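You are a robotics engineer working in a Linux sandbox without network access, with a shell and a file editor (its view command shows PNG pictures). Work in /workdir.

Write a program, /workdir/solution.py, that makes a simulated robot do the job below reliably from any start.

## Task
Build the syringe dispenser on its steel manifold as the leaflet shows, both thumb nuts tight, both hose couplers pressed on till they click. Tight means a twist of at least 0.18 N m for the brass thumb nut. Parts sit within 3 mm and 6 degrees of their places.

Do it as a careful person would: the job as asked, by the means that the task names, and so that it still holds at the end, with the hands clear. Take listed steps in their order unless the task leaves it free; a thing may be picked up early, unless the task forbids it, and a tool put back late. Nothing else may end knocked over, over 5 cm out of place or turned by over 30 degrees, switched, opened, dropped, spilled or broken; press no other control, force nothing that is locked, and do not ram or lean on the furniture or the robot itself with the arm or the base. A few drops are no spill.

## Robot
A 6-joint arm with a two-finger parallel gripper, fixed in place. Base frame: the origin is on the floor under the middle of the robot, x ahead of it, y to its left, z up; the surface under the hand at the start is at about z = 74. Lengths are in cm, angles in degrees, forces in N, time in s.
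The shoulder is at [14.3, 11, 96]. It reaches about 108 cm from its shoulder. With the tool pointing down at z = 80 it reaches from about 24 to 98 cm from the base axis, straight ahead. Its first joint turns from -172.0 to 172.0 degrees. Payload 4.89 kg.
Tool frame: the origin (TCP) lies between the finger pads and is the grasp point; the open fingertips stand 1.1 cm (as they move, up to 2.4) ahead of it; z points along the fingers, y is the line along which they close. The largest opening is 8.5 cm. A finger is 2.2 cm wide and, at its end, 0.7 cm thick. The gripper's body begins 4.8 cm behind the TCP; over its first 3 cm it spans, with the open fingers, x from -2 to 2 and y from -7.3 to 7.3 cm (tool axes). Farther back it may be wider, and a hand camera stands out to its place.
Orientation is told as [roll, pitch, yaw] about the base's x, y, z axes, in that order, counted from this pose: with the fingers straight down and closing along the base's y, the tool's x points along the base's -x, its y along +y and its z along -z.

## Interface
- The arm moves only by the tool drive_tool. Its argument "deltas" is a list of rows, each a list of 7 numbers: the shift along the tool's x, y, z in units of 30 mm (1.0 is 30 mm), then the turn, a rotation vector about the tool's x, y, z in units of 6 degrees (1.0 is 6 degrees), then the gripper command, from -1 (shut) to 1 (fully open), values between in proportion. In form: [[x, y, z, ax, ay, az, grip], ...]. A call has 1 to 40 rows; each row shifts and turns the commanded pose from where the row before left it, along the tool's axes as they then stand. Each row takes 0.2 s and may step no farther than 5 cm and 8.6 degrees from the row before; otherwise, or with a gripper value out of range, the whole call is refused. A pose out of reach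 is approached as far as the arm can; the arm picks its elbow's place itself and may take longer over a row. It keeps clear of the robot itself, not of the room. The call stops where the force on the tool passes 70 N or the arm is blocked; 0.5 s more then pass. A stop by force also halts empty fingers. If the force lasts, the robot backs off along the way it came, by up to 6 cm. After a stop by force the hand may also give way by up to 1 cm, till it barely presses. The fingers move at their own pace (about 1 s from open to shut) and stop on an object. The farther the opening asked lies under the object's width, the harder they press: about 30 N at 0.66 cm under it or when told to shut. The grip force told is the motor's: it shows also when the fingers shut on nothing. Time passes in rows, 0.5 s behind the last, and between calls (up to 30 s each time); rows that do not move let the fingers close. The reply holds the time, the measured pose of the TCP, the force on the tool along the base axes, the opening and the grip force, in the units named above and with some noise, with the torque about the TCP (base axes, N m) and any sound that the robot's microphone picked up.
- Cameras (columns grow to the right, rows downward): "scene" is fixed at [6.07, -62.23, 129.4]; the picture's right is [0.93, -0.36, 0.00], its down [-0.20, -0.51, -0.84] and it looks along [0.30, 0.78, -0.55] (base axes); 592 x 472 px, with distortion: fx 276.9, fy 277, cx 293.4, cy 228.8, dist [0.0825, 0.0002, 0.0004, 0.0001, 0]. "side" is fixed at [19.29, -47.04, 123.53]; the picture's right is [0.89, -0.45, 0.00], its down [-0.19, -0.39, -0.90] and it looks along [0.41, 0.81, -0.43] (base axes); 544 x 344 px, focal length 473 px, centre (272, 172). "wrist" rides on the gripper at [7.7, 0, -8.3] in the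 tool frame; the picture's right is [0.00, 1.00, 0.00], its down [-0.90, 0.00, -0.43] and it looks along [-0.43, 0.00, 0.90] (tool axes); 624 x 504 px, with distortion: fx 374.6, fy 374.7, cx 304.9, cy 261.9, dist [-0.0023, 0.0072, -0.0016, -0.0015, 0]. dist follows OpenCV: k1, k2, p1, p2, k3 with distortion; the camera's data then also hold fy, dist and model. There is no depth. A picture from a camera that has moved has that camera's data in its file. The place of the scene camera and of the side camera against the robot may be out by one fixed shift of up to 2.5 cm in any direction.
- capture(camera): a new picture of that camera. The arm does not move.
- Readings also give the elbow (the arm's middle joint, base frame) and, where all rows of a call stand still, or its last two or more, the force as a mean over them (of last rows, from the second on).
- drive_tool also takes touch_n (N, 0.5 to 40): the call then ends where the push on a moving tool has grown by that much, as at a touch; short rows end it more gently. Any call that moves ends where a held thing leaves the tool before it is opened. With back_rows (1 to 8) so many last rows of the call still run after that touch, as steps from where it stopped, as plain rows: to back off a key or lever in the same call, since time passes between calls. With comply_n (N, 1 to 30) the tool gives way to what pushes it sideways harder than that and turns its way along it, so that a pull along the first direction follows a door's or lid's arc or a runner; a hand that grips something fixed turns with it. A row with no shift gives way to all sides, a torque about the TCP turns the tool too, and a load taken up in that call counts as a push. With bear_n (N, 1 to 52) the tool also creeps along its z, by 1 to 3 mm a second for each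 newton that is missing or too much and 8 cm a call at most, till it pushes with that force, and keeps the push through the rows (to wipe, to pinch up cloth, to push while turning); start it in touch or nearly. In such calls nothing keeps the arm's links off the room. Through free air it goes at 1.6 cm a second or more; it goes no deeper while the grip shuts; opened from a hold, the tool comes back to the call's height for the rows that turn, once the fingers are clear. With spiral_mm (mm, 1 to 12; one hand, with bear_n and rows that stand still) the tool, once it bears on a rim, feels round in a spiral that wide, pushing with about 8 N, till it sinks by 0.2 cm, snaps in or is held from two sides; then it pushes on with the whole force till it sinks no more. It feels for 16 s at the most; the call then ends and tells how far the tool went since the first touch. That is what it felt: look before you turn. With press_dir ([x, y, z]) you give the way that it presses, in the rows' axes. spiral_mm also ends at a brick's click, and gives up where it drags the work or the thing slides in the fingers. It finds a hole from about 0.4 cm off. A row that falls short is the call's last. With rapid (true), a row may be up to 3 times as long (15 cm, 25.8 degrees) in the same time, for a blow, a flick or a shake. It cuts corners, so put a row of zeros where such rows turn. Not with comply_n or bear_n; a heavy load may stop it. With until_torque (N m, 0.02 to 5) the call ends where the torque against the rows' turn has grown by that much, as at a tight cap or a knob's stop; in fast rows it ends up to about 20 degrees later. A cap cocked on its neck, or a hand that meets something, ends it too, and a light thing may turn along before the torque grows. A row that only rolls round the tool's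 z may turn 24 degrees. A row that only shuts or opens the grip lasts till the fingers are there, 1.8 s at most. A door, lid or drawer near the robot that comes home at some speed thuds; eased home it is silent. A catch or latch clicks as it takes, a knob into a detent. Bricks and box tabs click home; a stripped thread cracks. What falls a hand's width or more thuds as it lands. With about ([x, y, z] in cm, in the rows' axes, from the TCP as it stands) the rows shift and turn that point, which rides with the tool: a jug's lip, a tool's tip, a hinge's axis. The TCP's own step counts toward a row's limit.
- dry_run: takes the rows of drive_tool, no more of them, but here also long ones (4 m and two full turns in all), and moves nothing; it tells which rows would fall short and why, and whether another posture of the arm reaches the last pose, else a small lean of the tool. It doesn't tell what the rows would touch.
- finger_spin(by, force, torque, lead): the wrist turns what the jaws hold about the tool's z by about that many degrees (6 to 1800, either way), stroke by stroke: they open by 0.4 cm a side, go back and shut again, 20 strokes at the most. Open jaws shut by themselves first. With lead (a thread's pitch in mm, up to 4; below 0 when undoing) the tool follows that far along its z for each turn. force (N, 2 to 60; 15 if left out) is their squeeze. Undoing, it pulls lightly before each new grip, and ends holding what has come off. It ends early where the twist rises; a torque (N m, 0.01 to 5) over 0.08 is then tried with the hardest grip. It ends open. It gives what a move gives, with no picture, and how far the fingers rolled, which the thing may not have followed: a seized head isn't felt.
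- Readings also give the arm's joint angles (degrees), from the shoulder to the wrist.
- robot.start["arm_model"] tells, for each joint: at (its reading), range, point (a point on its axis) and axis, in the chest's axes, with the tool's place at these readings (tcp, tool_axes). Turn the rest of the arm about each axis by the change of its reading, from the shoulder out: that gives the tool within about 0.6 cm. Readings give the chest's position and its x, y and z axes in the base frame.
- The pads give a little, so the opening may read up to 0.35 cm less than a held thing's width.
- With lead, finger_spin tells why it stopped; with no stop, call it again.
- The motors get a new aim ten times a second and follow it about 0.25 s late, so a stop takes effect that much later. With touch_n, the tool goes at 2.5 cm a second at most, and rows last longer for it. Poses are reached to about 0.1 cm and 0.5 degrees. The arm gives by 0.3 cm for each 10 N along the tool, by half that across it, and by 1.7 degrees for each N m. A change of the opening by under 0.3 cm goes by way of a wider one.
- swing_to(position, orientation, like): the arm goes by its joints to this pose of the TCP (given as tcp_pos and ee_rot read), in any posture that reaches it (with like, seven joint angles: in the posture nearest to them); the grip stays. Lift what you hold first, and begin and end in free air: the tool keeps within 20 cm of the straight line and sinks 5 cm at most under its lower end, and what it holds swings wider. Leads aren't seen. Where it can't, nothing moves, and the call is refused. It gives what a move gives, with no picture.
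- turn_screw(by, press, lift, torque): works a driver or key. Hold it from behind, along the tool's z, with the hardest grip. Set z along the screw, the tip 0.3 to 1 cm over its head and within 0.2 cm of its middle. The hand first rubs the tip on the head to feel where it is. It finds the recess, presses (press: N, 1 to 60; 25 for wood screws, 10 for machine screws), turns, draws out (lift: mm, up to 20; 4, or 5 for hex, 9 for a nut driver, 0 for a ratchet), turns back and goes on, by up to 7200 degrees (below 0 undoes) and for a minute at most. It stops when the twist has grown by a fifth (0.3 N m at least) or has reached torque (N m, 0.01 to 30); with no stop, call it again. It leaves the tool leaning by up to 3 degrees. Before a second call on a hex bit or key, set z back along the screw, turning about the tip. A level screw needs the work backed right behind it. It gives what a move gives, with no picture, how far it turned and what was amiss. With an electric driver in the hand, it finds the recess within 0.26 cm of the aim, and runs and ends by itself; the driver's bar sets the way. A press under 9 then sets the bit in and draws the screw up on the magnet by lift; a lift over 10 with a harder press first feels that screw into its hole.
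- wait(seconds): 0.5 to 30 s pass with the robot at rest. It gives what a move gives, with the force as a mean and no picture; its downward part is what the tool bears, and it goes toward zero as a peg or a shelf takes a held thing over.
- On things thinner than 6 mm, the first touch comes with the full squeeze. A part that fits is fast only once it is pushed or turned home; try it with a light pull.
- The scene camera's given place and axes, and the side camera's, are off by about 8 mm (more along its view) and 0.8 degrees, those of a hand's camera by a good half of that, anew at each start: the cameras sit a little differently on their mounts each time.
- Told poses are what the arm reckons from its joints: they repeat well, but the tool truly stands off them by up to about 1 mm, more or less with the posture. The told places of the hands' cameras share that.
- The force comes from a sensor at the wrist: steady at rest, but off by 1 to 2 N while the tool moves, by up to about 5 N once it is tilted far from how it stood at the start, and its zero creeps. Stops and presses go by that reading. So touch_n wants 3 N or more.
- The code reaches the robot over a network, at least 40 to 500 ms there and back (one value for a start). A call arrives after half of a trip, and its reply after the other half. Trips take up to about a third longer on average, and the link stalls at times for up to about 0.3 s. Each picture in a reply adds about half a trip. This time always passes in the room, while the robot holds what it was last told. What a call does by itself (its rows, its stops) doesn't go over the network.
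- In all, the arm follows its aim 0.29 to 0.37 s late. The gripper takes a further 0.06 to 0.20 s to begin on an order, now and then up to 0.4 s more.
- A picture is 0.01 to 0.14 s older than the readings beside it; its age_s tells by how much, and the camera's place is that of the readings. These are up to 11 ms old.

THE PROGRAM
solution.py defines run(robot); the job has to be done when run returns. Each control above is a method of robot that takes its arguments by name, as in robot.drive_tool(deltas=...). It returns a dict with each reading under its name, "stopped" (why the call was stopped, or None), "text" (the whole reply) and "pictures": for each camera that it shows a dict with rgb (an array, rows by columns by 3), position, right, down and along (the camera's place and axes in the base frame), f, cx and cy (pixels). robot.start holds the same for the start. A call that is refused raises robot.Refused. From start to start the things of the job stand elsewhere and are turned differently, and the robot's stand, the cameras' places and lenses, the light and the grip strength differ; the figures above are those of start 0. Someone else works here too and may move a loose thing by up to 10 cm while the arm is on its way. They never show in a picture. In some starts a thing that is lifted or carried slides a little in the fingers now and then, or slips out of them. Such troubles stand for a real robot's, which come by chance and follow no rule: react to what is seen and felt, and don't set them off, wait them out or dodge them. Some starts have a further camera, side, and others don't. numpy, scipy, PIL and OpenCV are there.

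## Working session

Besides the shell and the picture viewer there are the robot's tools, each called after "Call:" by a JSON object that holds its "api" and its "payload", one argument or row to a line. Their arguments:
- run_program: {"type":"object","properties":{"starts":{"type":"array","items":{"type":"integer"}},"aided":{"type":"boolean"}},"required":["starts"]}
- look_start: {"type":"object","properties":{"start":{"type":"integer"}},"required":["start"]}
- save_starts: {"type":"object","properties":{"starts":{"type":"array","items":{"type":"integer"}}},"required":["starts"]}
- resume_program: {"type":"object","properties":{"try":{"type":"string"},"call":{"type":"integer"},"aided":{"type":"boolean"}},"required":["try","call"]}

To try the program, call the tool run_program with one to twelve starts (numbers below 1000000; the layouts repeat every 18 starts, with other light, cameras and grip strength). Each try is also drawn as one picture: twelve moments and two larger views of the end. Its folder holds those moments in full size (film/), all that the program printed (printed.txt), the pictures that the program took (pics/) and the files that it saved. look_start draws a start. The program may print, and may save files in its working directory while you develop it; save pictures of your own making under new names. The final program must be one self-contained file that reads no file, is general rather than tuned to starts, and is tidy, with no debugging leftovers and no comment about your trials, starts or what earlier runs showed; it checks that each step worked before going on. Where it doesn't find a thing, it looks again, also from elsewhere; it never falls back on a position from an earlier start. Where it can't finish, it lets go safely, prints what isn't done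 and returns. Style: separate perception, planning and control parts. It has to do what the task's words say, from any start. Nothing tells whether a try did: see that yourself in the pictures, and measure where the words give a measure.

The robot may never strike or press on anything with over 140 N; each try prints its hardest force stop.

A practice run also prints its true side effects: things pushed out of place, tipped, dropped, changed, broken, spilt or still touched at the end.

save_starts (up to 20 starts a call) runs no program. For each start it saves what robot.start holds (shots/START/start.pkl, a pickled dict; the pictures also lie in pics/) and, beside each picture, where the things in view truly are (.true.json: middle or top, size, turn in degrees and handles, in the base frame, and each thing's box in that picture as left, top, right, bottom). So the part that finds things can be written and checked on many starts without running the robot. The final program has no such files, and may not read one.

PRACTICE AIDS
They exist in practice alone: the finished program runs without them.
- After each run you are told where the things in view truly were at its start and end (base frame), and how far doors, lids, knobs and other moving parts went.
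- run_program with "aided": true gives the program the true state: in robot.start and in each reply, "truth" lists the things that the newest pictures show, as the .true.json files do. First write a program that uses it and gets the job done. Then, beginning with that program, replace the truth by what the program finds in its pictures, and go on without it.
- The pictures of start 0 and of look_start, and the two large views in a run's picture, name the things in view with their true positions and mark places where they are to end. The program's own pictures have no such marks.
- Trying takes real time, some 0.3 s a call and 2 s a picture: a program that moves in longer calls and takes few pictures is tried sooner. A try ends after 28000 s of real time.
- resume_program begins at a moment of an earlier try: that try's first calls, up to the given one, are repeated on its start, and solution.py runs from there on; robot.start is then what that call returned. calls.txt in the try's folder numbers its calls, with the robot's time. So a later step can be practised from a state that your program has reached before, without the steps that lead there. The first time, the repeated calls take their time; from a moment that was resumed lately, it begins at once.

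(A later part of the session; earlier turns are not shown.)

Call:
{"api": "run_program", "payload": {
  "starts": [4014,4015,4016,4017,4018,4019,4020,4021,4022,4023]
}}

```text
start 4014: the program ran to its end; ended at 1236 s after 531 calls; force stops 0; side effects: none; picture: runs/022_start4014/film.png
truly, at the start (base frame, cm): dispenser manifold middle [70.1, 20.9, 79.6], turned 179.0 degrees; seal ring middle [63.3, 75.0, 74.5], turned 61.0 degrees; amber barrel middle [74.7, 65.2, 77.2], turned 121.0 degrees; plunger middle [75.2, 8.9, 77.8], turned -96.0 degrees; seal ring middle [47.4, 51.4, 74.5], turned 65.0 degrees; amber barrel middle [79.4, 38.7, 77.2], turned -16.0 degrees; plunger middle [74.6, 4.4, 77.8], turned -96.0 degrees; seal ring middle [56.4, 29.2, 74.5], turned 107.0 degrees; amber barrel middle [52.2, 49.5, 74.9], turned -113.0 degrees; plunger middle [74.1, -0.2, 77.8], turned -96.0 degrees; seal ring middle [53.0, 15.0, 74.5], turned -27.0 degrees; amber barrel middle [60.8, 54.6, 77.2], turned 147.0 degrees; plunger middle [73.6, -4.8, 77.8], turned -96.0 degrees; clamp plate middle [64.9, 4.4, 75.9], turned -78.0 degrees; drive bar middle [58.0, 2.9, 76.1], turned -78.0 degrees; spacer sleeve middle [70.1, 45.7, 78.5], turned -100.0 degrees
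truly, at the end (base frame, cm): dispenser manifold middle [70.1, 20.9, 79.6], turned 179.0 degrees; seal ring middle [64.7, 20.0, 77.1], turned 69.0 degrees; amber barrel middle [68.3, 20.0, 80.7], turned 121.0 degrees; plunger middle [75.4, 19.8, 83.2], turned -97.0 degrees; seal ring middle [68.2, 20.0, 77.1], turned 63.0 degrees; amber barrel middle [75.4, 19.8, 80.7], turned -17.0 degrees; plunger middle [71.9, 19.9, 83.2], turned -97.0 degrees; seal ring middle [75.5, 19.8, 77.1], turned 107.0 degrees; amber barrel middle [64.7, 20.0, 80.7], turned -51.0 degrees; plunger middle [68.3, 20.0, 83.2], turned -97.0 degrees; seal ring middle [71.8, 19.9, 77.1], turned -29.0 degrees; amber barrel middle [71.8, 19.9, 80.7], turned 146.0 degrees; plunger middle [64.7, 20.0, 83.2], turned -99.0 degrees; clamp plate middle [70.0, 20.0, 83.5], turned -1.0 degrees; drive bar middle [70.2, 19.9, 85.8], turned 179.0 degrees; spacer sleeve middle [79.0, 19.8, 79.9], turned -100.0 degrees
The dispenser is built.

start 4015: the program ran to its end; ended at 1236 s after 483 calls; force stops 0; side effects: none; picture: runs/022_start4015/film.png
truly, at the start (base frame, cm): dispenser manifold middle [59.9, -34.6, 79.6], turned 71.0 degrees; seal ring middle [42.4, -12.8, 74.5], turned -164.0 degrees; amber barrel middle [50.8, 4.8, 77.2], turned -130.0 degrees; plunger middle [66.1, -51.9, 77.8], turned -96.0 degrees; seal ring middle [70.5, -39.6, 74.5], turned -119.0 degrees; amber barrel middle [51.1, -0.6, 77.2], turned 88.0 degrees; plunger middle [65.7, -56.5, 77.8], turned -96.0 degrees; seal ring middle [80.7, 5.8, 74.5], turned 153.0 degrees; amber barrel middle [80.3, 8.4, 77.2], turned -89.0 degrees; plunger middle [65.2, -61.1, 77.8], turned -96.0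 degrees; seal ring middle [48.8, -22.2, 74.5], turned 82.0 degrees; amber barrel middle [53.6, -5.0, 78.3], turned 131.0 degrees; plunger middle [64.8, -65.7, 77.8], turned -96.0 degrees; clamp plate middle [46.8, -55.7, 75.9], turned -79.0 degrees; drive bar middle [40.0, -57.0, 76.1], turned -79.0 degrees; spacer sleeve middle [52.9, -15.6, 78.5], turned -83.0 degrees
truly, at the end (base frame, cm): dispenser manifold middle [59.9, -34.6, 79.6], turned 71.0 degrees; seal ring middle [59.5, -32.6, 77.1], turned -159.0 degrees; amber barrel middle [59.5, -32.5, 80.7], turned -119.0 degrees; plunger middle [57.1, -39.3, 83.2], turned -94.0 degrees; seal ring middle [57.1, -39.3, 77.1], turned -118.0 degrees; amber barrel middle [58.3, -35.9, 80.7], turned 88.0 degrees; plunger middle [58.3, -35.9, 83.2], turned -95.0 degrees; seal ring middle [60.7, -29.1, 77.1], turned 158.0 degrees; amber barrel middle [60.7, -29.1, 80.7], turned -82.0 degrees; plunger middle [59.5, -32.5, 83.2], turned -94.0 degrees; seal ring middle [58.3, -35.9, 77.1], turned 80.0 degrees; amber barrel middle [57.1, -39.3, 80.7], turned 133.0 degrees; plunger middle [60.7, -29.1, 83.2], turned -95.0 degrees; clamp plate middle [58.9, -34.2, 83.5], turned -109.0 degrees; drive bar middle [59.0, -34.2, 85.8], turned -109.0 degrees; spacer sleeve middle [61.9, -25.8, 79.9], turned -82.0 degrees
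The dispenser is built.

start 4016: the program ran to its end; ended at 1463 s after 548 calls; force stops 0; side effects: none; picture: runs/022_start4016/film.png
truly, at the start (base frame, cm): dispenser manifold middle [71.3, 20.4, 79.6], turned -90.0 degrees; seal ring middle [63.3, 17.4, 74.5], turned -79.0 degrees; amber barrel middle [52.4, 43.7, 77.2], turned -163.0 degrees; plunger middle [72.6, 0.4, 77.8], turned -78.0 degrees; seal ring middle [64.8, 56.4, 74.5], turned 176.0 degrees; amber barrel middle [50.8, 37.7, 77.2], turned -142.0 degrees; plunger middle [73.5, -4.1, 77.8], turned -78.0 degrees; seal ring middle [51.0, 15.8, 74.5], turned -126.0 degrees; amber barrel middle [66.3, 38.7, 74.9], turned 87.0 degrees; plunger middle [74.5, -8.6, 77.8], turned -78.0 degrees; seal ring middle [58.9, 31.6, 74.5], turned 177.0 degrees; amber barrel middle [80.2, 57.6, 77.2], turned -56.0 degrees; plunger middle [75.4, -13.1, 77.8], turned -78.0 degrees; clamp plate middle [57.5, 1.9, 75.9], turned -59.0 degrees; drive bar middle [51.5, -1.7, 76.1], turned -59.0 degrees; spacer sleeve middle [72.8, 40.4, 78.5], turned -90.0 degrees
truly, at the end (base frame, cm): dispenser manifold middle [71.3, 20.4, 79.6], turned -91.0 degrees; seal ring middle [72.4, 25.8, 77.1], turned -109.0 degrees; amber barrel middle [72.3, 22.2, 80.7], turned -163.0 degrees; plunger middle [72.3, 25.8, 83.2], turned -79.0 degrees; seal ring middle [72.2, 15.0, 77.1], turned -127.0 degrees; amber barrel middle [72.3, 25.8, 80.7], turned -142.0 degrees; plunger middle [72.3, 22.2, 83.2], turned -79.0 degrees; seal ring middle [72.3, 22.2, 77.1], turned -96.0 degrees; amber barrel middle [72.2, 15.0, 80.7], turned 12.0 degrees; plunger middle [72.2, 18.7, 83.2], turned -81.0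 degrees; seal ring middle [72.2, 18.6, 77.1], turned 134.0 degrees; amber barrel middle [72.2, 18.6, 80.7], turned -58.0 degrees; plunger middle [72.2, 15.0, 83.2], turned -82.0 degrees; clamp plate middle [72.3, 20.3, 83.5], turned -91.0 degrees; drive bar middle [72.2, 20.4, 85.8], turned -91.0 degrees; spacer sleeve middle [72.4, 29.4, 79.9], turned -90.0 degrees
Trying again: the seal ring is not in the fingers.
The dispenser is built.

start 4017: the program ran to its end; ended at 1169 s after 486 calls; force stops 0; side effects: none; picture: runs/022_start4017/film.png
truly, at the start (base frame, cm): dispenser manifold middle [57.6, 20.0, 79.6], turned -96.0 degrees; seal ring middle [46.2, 54.5, 74.5], turned 47.0 degrees; amber barrel middle [50.4, 43.1, 77.2], turned -44.0 degrees; plunger middle [72.1, 1.4, 77.8], turned -77.0 degrees; seal ring middle [43.9, 41.9, 74.5], turned -118.0 degrees; amber barrel middle [49.4, 31.5, 77.2], turned -54.0 degrees; plunger middle [73.1, -3.1, 77.8], turned -77.0 degrees; seal ring middle [60.4, 45.6, 74.5], turned -122.0 degrees; amber barrel middle [65.5, 58.8, 77.2], turned -46.0 degrees; plunger middle [74.2, -7.6, 77.8], turned -77.0 degrees; seal ring middle [54.5, 46.6, 74.5], turned 114.0 degrees; amber barrel middle [72.4, 31.9, 77.2], turned 13.0 degrees; plunger middle [75.2, -12.1, 77.8], turned -77.0 degrees; clamp plate middle [61.5, -5.6, 75.9], turned -82.0 degrees; drive bar middle [54.5, -6.6, 76.1], turned -82.0 degrees; spacer sleeve middle [66.2, 39.7, 78.5], turned -92.0 degrees
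truly, at the end (base frame, cm): dispenser manifold middle [57.6, 20.0, 79.6], turned -96.0 degrees; seal ring middle [58.0, 14.5, 77.1], turned 90.0 degrees; amber barrel middle [58.4, 18.1, 80.7], turned -39.0 degrees; plunger middle [59.2, 25.2, 83.2], turned -73.0 degrees; seal ring middle [59.2, 25.2, 77.1], turned -64.0 degrees; amber barrel middle [59.2, 25.2, 80.7], turned -50.0 degrees; plunger middle [58.8, 21.6, 83.2], turned -73.0 degrees; seal ring middle [58.8, 21.6, 77.1], turned -128.0 degrees; amber barrel middle [58.0, 14.5, 80.7], turned -42.0 degrees; plunger middle [58.4, 18.1, 83.2], turned -74.0 degrees; seal ring middle [58.4, 18.1, 77.1], turned 116.0 degrees; amber barrel middle [58.8, 21.6, 80.7], turned 16.0 degrees; plunger middle [58.1, 14.5, 83.2], turned -83.0 degrees; clamp plate middle [58.6, 19.9, 83.5], turned -96.0 degrees; drive bar middle [58.7, 19.8, 85.8], turned -96.0 degrees; spacer sleeve middle [59.5, 28.8, 79.9], turned -88.0 degrees
The dispenser is built.

start 4018: the program ran to its end; ended at 1211 s after 557 calls; force stops 0; side effects: none; picture: runs/022_start4018/film.png
truly, at the start (base frame, cm): dispenser manifold middle [69.3, 7.1, 79.6], turned -70.0 degrees; seal ring middle [49.7, 2.2, 74.5], turned -2.0 degrees; amber barrel middle [65.1, 44.3, 77.2], turned -86.0 degrees; plunger middle [78.3, -8.0, 77.8], turned -94.0 degrees; seal ring middle [49.6, 36.2, 74.5], turned 107.0 degrees; amber barrel middle [51.4, 35.6, 77.2], turned -82.0 degrees; plunger middle [78.0, -12.5, 77.8], turned -94.0 degrees; seal ring middle [59.9, 55.1, 74.5], turned 9.0 degrees; amber barrel middle [60.6, 29.7, 77.2], turned 124.0 degrees; plunger middle [77.7, -17.1, 77.8], turned -94.0 degrees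; seal ring middle [80.4, 18.5, 74.5], turned -91.0 degrees; amber barrel middle [67.1, 51.0, 77.2], turned 31.0 degrees; plunger middle [77.4, -21.7, 77.8], turned -94.0 degrees; clamp plate middle [63.1, -15.8, 75.9], turned -57.0 degrees; drive bar middle [57.2, -19.7, 76.1], turned -57.0 degrees; spacer sleeve middle [69.0, 25.0, 78.5], turned -86.0 degrees
truly, at the end (base frame, cm): dispenser manifold middle [69.3, 7.1, 79.6], turned -70.0 degrees; seal ring middle [68.4, 12.6, 77.1], turned 24.0 degrees; amber barrel middle [70.9, 5.8, 80.7], turned -85.0 degrees; plunger middle [68.4, 12.5, 83.2], turned -144.0 degrees; seal ring middle [70.9, 5.8, 77.1], turned 107.0 degrees; amber barrel middle [69.6, 9.1, 80.7], turned -92.0 degrees; plunger middle [69.6, 9.2, 83.2], turned -93.0 degrees; seal ring middle [72.1, 2.4, 77.1], turned 2.0 degrees; amber barrel middle [68.4, 12.5, 80.7], turned 124.0 degrees; plunger middle [70.8, 5.8, 83.2], turned -93.0 degrees; seal ring middle [69.5, 9.2, 77.1], turned -111.0 degrees; amber barrel middle [72.1, 2.4, 80.7], turned 32.0 degrees; plunger middle [72.1, 2.5, 83.2], turned -93.0 degrees; clamp plate middle [70.2, 7.5, 83.5], turned -70.0 degrees; drive bar middle [70.3, 7.4, 85.8], turned -70.0 degrees; spacer sleeve middle [67.1, 15.9, 79.9], turned -74.0 degrees
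Trying again: the clamp plate is not in the fingers.
Trying again: the clamp plate is not in the fingers.
The dispenser is built.

start 4019: the program ran to its end; ended at 1174 s after 519 calls; force stops 0; side effects: none; picture: runs/022_start4019/film.png
truly, at the start (base frame, cm): dispenser manifold middle [56.4, 13.5, 79.6], turned -97.0 degrees; seal ring middle [53.8, 44.7, 74.5], turned -19.0 degrees; amber barrel middle [53.2, 49.0, 77.2], turned -104.0 degrees; plunger middle [64.3, -3.6, 77.8], turned -77.0 degrees; seal ring middle [39.5, 29.8, 74.5], turned 54.0 degrees; amber barrel middle [68.6, 7.8, 77.2], turned -27.0 degrees; plunger middle [65.3, -8.1, 77.8], turned -77.0 degrees; seal ring middle [53.3, 37.0, 74.5], turned 90.0 degrees; amber barrel middle [43.5, 29.1, 75.3], turned 111.0 degrees; plunger middle [66.4, -12.6, 77.8], turned -77.0 degrees; seal ring middle [46.2, 3.9, 74.5], turned 36.0 degrees; amber barrel middle [61.7, 28.2, 77.2], turned -168.0 degrees; plunger middle [67.5, -17.0, 77.8], turned -77.0 degrees; clamp plate middle [56.3, -16.0, 75.9], turned -95.0 degrees; drive bar middle [49.4, -15.4, 76.1], turned -95.0 degrees; spacer sleeve middle [59.5, 33.5, 78.5], turned -90.0 degrees
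truly, at the end (base frame, cm): dispenser manifold middle [56.4, 13.5, 79.6], turned -97.0 degrees; seal ring middle [56.7, 8.0, 77.1], turned -24.0 degrees; amber barrel middle [57.2, 11.5, 80.7], turned -101.0 degrees; plunger middle [58.1, 18.7, 83.2], turned -84.0 degrees; seal ring middle [57.2, 11.5, 77.1], turned 34.0 degrees; amber barrel middle [58.1, 18.7, 80.7], turned -23.0 degrees; plunger middle [57.7, 15.1, 83.2], turned -74.0 degrees; seal ring middle [57.7, 15.1, 77.1], turned 92.0 degrees; amber barrel middle [56.8, 8.0, 80.7], turned 108.0 degrees; plunger middle [57.2, 11.5, 83.2], turned -74.0 degrees; seal ring middle [58.1, 18.7, 77.1], turned 87.0 degrees; amber barrel middle [57.7, 15.2, 80.7], turned -166.0 degrees; plunger middle [56.8, 8.0, 83.2], turned -74.0 degrees; clamp plate middle [57.3, 13.3, 83.5], turned -97.0 degrees; drive bar middle [57.5, 13.4, 85.8], turned -97.0 degrees; spacer sleeve middle [58.5, 22.3, 79.9], turned -88.0 degrees
The dispenser is built.

start 4020: the program ran to its end; ended at 1160 s after 484 calls; force stops 0; side effects: none; picture: runs/022_start4020/film.png
truly, at the start (base frame, cm): dispenser manifold middle [68.6, 13.3, 79.6], turned -92.0 degrees; seal ring middle [58.1, 45.1, 74.5], turned -32.0 degrees; amber barrel middle [59.8, 15.9, 77.2], turned -105.0 degrees; plunger middle [79.5, -6.7, 77.8], turned -101.0 degrees; seal ring middle [68.4, 50.6, 74.5], turned 65.0 degrees; amber barrel middle [73.2, 53.4, 77.2], turned 54.0 degrees; plunger middle [78.6, -11.2, 77.8], turned -101.0 degrees; seal ring middle [61.4, 23.0, 74.5], turned -143.0 degrees; amber barrel middle [80.8, 35.0, 77.2], turned 129.0 degrees; plunger middle [77.7, -15.7, 77.8], turned -101.0 degrees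; seal ring middle [50.7, 2.3, 74.5], turned 39.0 degrees; amber barrel middle [76.2, 29.5, 77.2], turned 38.0 degrees; plunger middle [76.9, -20.3, 77.8], turned -101.0 degrees; clamp plate middle [66.5, -15.7, 75.9], turned -104.0 degrees; drive bar middle [59.7, -14.0, 76.1], turned -104.0 degrees; spacer sleeve middle [69.5, 33.5, 78.5], turned -90.0 degrees
truly, at the end (base frame, cm): dispenser manifold middle [68.6, 13.3, 79.6], turned -92.0 degrees; seal ring middle [69.6, 11.5, 77.1], turned -35.0 degrees; amber barrel middle [69.8, 18.6, 80.7], turned -106.0 degrees; plunger middle [69.9, 18.6, 83.2], turned -103.0 degrees; seal ring middle [69.5, 7.9, 77.1], turned 92.0 degrees; amber barrel middle [69.5, 7.8, 80.7], turned 53.0 degrees; plunger middle [69.7, 15.1, 83.2], turned -103.0 degrees; seal ring middle [69.7, 18.6, 77.1], turned -115.0 degrees; amber barrel middle [69.6, 11.4, 80.7], turned 128.0 degrees; plunger middle [69.6, 11.5, 83.2], turned -99.0 degrees; seal ring middle [69.6, 15.0, 77.1], turned 20.0 degrees; amber barrel middle [69.7, 15.0, 80.7], turned 36.0 degrees; plunger middle [69.6, 7.9, 83.2], turned -103.0 degrees; clamp plate middle [69.6, 13.2, 83.5], turned -92.0 degrees; drive bar middle [69.8, 13.3, 85.8], turned -91.0 degrees; spacer sleeve middle [69.9, 22.2, 79.9], turned -90.0 degrees
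The dispenser is built.

start 4021: the program ran to its end; ended at 1240 s after 537 calls; force stops 0; side effects: none; picture: runs/022_start4021/film.png
truly, at the start (base frame, cm): dispenser manifold middle [72.8, 26.5, 79.6], turned -118.0 degrees; seal ring middle [58.6, 20.6, 74.5], turned 25.0 degrees; amber barrel middle [60.5, 26.2, 77.2], turned -178.0 degrees; plunger middle [82.8, 2.1, 77.8], turned -95.0 degrees; seal ring middle [65.1, 69.0, 74.5], turned 55.0 degrees; amber barrel middle [78.7, 54.5, 78.3], turned -133.0 degrees; plunger middle [82.4, -2.5, 77.8], turned -95.0 degrees; seal ring middle [54.9, 54.5, 74.5], turned -78.0 degrees; amber barrel middle [81.5, 62.6, 77.2], turned 61.0 degrees; plunger middle [82.0, -7.0, 77.8], turned -95.0 degrees; seal ring middle [56.2, 14.4, 74.5], turned -125.0 degrees; amber barrel middle [68.5, 61.7, 77.2], turned 76.0 degrees; plunger middle [81.5, -11.6, 77.8], turned -95.0 degrees; clamp plate middle [61.7, 0.2, 75.9], turned -98.0 degrees; drive bar middle [54.7, 1.1, 76.1], turned -98.0 degrees; spacer sleeve middle [79.6, 42.2, 78.5], turned -89.0 degrees
truly, at the end (base frame, cm): dispenser manifold middle [72.7, 26.5, 79.6], turned -118.0 degrees; seal ring middle [76.2, 30.9, 77.1], turned -4.0 degrees; amber barrel middle [76.2, 30.8, 80.7], turned 164.0 degrees; plunger middle [76.2, 30.8, 83.2], turned -102.0 degrees; seal ring middle [71.2, 21.3, 77.1], turned -15.0 degrees; amber barrel middle [74.5, 27.7, 80.7], turned -131.0 degrees; plunger middle [74.4, 27.7, 83.2], turned -94.0 degrees; seal ring middle [72.8, 24.5, 77.1], turned -75.0 degrees; amber barrel middle [71.1, 21.4, 80.7], turned 73.0 degrees; plunger middle [72.8, 24.5, 83.2], turned -93.0 degrees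; seal ring middle [74.5, 27.7, 77.1], turned -153.0 degrees; amber barrel middle [72.8, 24.5, 80.7], turned 79.0 degrees; plunger middle [71.1, 21.4, 83.2], turned -94.0 degrees; clamp plate middle [73.6, 26.1, 83.5], turned -118.0 degrees; drive bar middle [73.7, 26.1, 85.8], turned -118.0 degrees; spacer sleeve middle [77.8, 34.0, 79.9], turned -86.0 degrees
Trying again: the fingers did not close on the seal ring.
The dispenser is built.

start 4022: the program ran to its end; ended at 1223 s after 497 calls; force stops 0; side effects: none; picture: runs/022_start4022/film.png
truly, at the start (base frame, cm): dispenser manifold middle [73.2, 21.4, 79.6], turned 1.0 degrees; seal ring middle [62.3, 68.6, 74.5], turned -71.0 degrees; amber barrel middle [63.5, 59.4, 77.2], turned -142.0 degrees; plunger middle [78.0, 6.0, 77.8], turned -76.0 degrees; seal ring middle [79.9, 66.6, 74.5], turned -176.0 degrees; amber barrel middle [57.4, 50.1, 77.2], turned 175.0 degrees; plunger middle [79.1, 1.5, 77.8], turned -76.0 degrees; seal ring middle [62.7, 51.5, 74.5], turned 70.0 degrees; amber barrel middle [60.7, 36.4, 77.2], turned 40.0 degrees; plunger middle [80.1, -3.0, 77.8], turned -76.0 degrees; seal ring middle [76.9, 40.9, 74.5], turned -23.0 degrees; amber barrel middle [70.3, 50.0, 77.2], turned -60.0 degrees; plunger middle [81.2, -7.5, 77.8], turned -76.0 degrees; clamp plate middle [67.5, -3.3, 75.9], turned -114.0 degrees; drive bar middle [61.1, -0.4, 76.1], turned -114.0 degrees; spacer sleeve middle [75.9, 49.1, 78.5], turned -89.0 degrees
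truly, at the end (base frame, cm): dispenser manifold middle [73.2, 21.4, 79.6], turned 1.0 degrees; seal ring middle [78.6, 22.6, 77.1], turned -79.0 degrees; amber barrel middle [78.5, 22.6, 80.7], turned -141.0 degrees; plunger middle [67.8, 22.4, 83.2], turned -76.0 degrees; seal ring middle [75.0, 22.5, 77.1], turned -165.0 degrees; amber barrel middle [74.9, 22.5, 80.7], turned 176.0 degrees; plunger middle [71.4, 22.4, 83.2], turned -75.0 degrees; seal ring middle [71.3, 22.4, 77.1], turned 71.0 degrees; amber barrel middle [67.8, 22.3, 80.7], turned 41.0 degrees; plunger middle [74.9, 22.4, 83.2], turned -76.0 degrees; seal ring middle [67.8, 22.3, 77.1], turned -23.0 degrees; amber barrel middle [71.4, 22.4, 80.7], turned -67.0 degrees; plunger middle [78.5, 22.6, 83.2], turned -75.0 degrees; clamp plate middle [73.1, 22.5, 83.5], turned -179.0 degrees; drive bar middle [73.2, 22.5, 85.8], turned -179.0 degrees; spacer sleeve middle [64.2, 22.3, 79.9], turned -81.0 degrees
The dispenser is built.

start 4023: the program ran to its end; ended at 1442 s after 589 calls; force stops 0; side effects: none; picture: runs/022_start4023/film.png
truly, at the start (base frame, cm): dispenser manifold middle [76.5, 12.6, 79.6], turned -153.0 degrees; seal ring middle [67.3, 50.1, 74.5], turned 47.0 degrees; amber barrel middle [68.2, 25.2, 77.2], turned -153.0 degrees; plunger middle [84.5, 0.6, 77.8], turned -88.0 degrees; seal ring middle [91.1, 53.1, 74.5], turned 101.0 degrees; amber barrel middle [87.6, 23.5, 78.1], turned 112.0 degrees; plunger middle [84.7, -4.0, 77.8], turned -88.0 degrees; seal ring middle [59.0, 12.0, 74.5], turned -5.0 degrees; amber barrel middle [85.0, 51.1, 77.2], turned 38.0 degrees; plunger middle [84.8, -8.6, 77.8], turned -88.0 degrees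; seal ring middle [87.4, 23.4, 74.5], turned -163.0 degrees; amber barrel middle [75.3, 52.0, 74.9], turned 5.0 degrees; plunger middle [85.0, -13.2, 77.8], turned -88.0 degrees; clamp plate middle [68.9, -9.7, 75.9], turned -65.0 degrees; drive bar middle [62.5, -12.6, 76.1], turned -65.0 degrees; spacer sleeve middle [74.3, 34.0, 78.5], turned -89.0 degrees
truly, at the end (base frame, cm): dispenser manifold middle [76.5, 12.6, 79.6], turned -153.0 degrees; seal ring middle [78.5, 12.5, 77.1], turned 67.0 degrees; amber barrel middle [81.8, 14.1, 80.7], turned -156.0 degrees; plunger middle [81.8, 14.2, 83.2], turned -71.0 degrees; seal ring middle [72.1, 9.2, 77.1], turned 132.0 degrees; amber barrel middle [78.5, 12.5, 80.7], turned 103.0 degrees; plunger middle [78.5, 12.6, 83.2], turned -91.0 degrees; seal ring middle [81.7, 14.2, 77.1], turned -7.0 degrees; amber barrel middle [75.4, 10.9, 80.7], turned 24.0 degrees; plunger middle [75.4, 10.9, 83.2], turned -91.0 degrees; amber barrel middle [72.2, 9.3, 80.7], turned 38.0 degrees; plunger middle [72.1, 9.3, 83.2], turned -91.0 degrees; clamp plate middle [76.9, 11.7, 83.5], turned -153.0 degrees; drive bar middle [77.0, 11.7, 85.8], turned -153.0 degrees; spacer sleeve middle [85.0, 15.8, 79.9], turned -91.0 degrees; spacer sleeve middle [68.9, 7.7, 79.9], turned -91.0 degrees
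Trying again: the fingers did not close on the seal ring.
The dispenser is built.
```

```bash
cd /workdir; md5sum solution.py runs/022_start4014/solution.py; cat > dev/ends.py <<'E'
import glob,sys,os,cv2,numpy as np
tiles=[]
for r in sorted(glob.glob(f'/workdir/runs/{sys.argv[1]}_*')):
    fs=sorted(glob.glob(r+'/pics/*_wrist.png'),key=lambda f:int(os.path.basename(f).split('_')[0]))[-2:]
    for f in fs:
        im=cv2.imread(f)[:440,92:532].copy(); im=cv2.resize(im,(400,400),interpolation=cv2.INTER_AREA)
        cv2.putText(im,r[-4:],(5,22),0,.8,(0,255,255),2); tiles.append(im)
while len(tiles)%4: tiles.append(0*tiles[0])
rows=[np.hstack(tiles[i:i+4]) for i in range(0,len(tiles),4)]
cv2.imwrite('/tmp/e1.png',np.vstack(rows[:3])); cv2.imwrite('/tmp/e2.png',np.vstack(rows[3:] or rows))
E
python3 dev/ends.py 022; for r in runs/022_*; do echo $r $(grep -c finger_spin $r/calls.txt); done
```

```text
9095a17fdb691d8d73c0320f4ffc7819  solution.py
9095a17fdb691d8d73c0320f4ffc7819  runs/022_start4014/solution.py
runs/022_start4014 6
runs/022_start4015 6
runs/022_start4016 6
runs/022_start4017 6
runs/022_start4018 6
runs/022_start4019 6
runs/022_start4020 6
runs/022_start4021 6
runs/022_start4022 6
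runs/022_start4023 6
```

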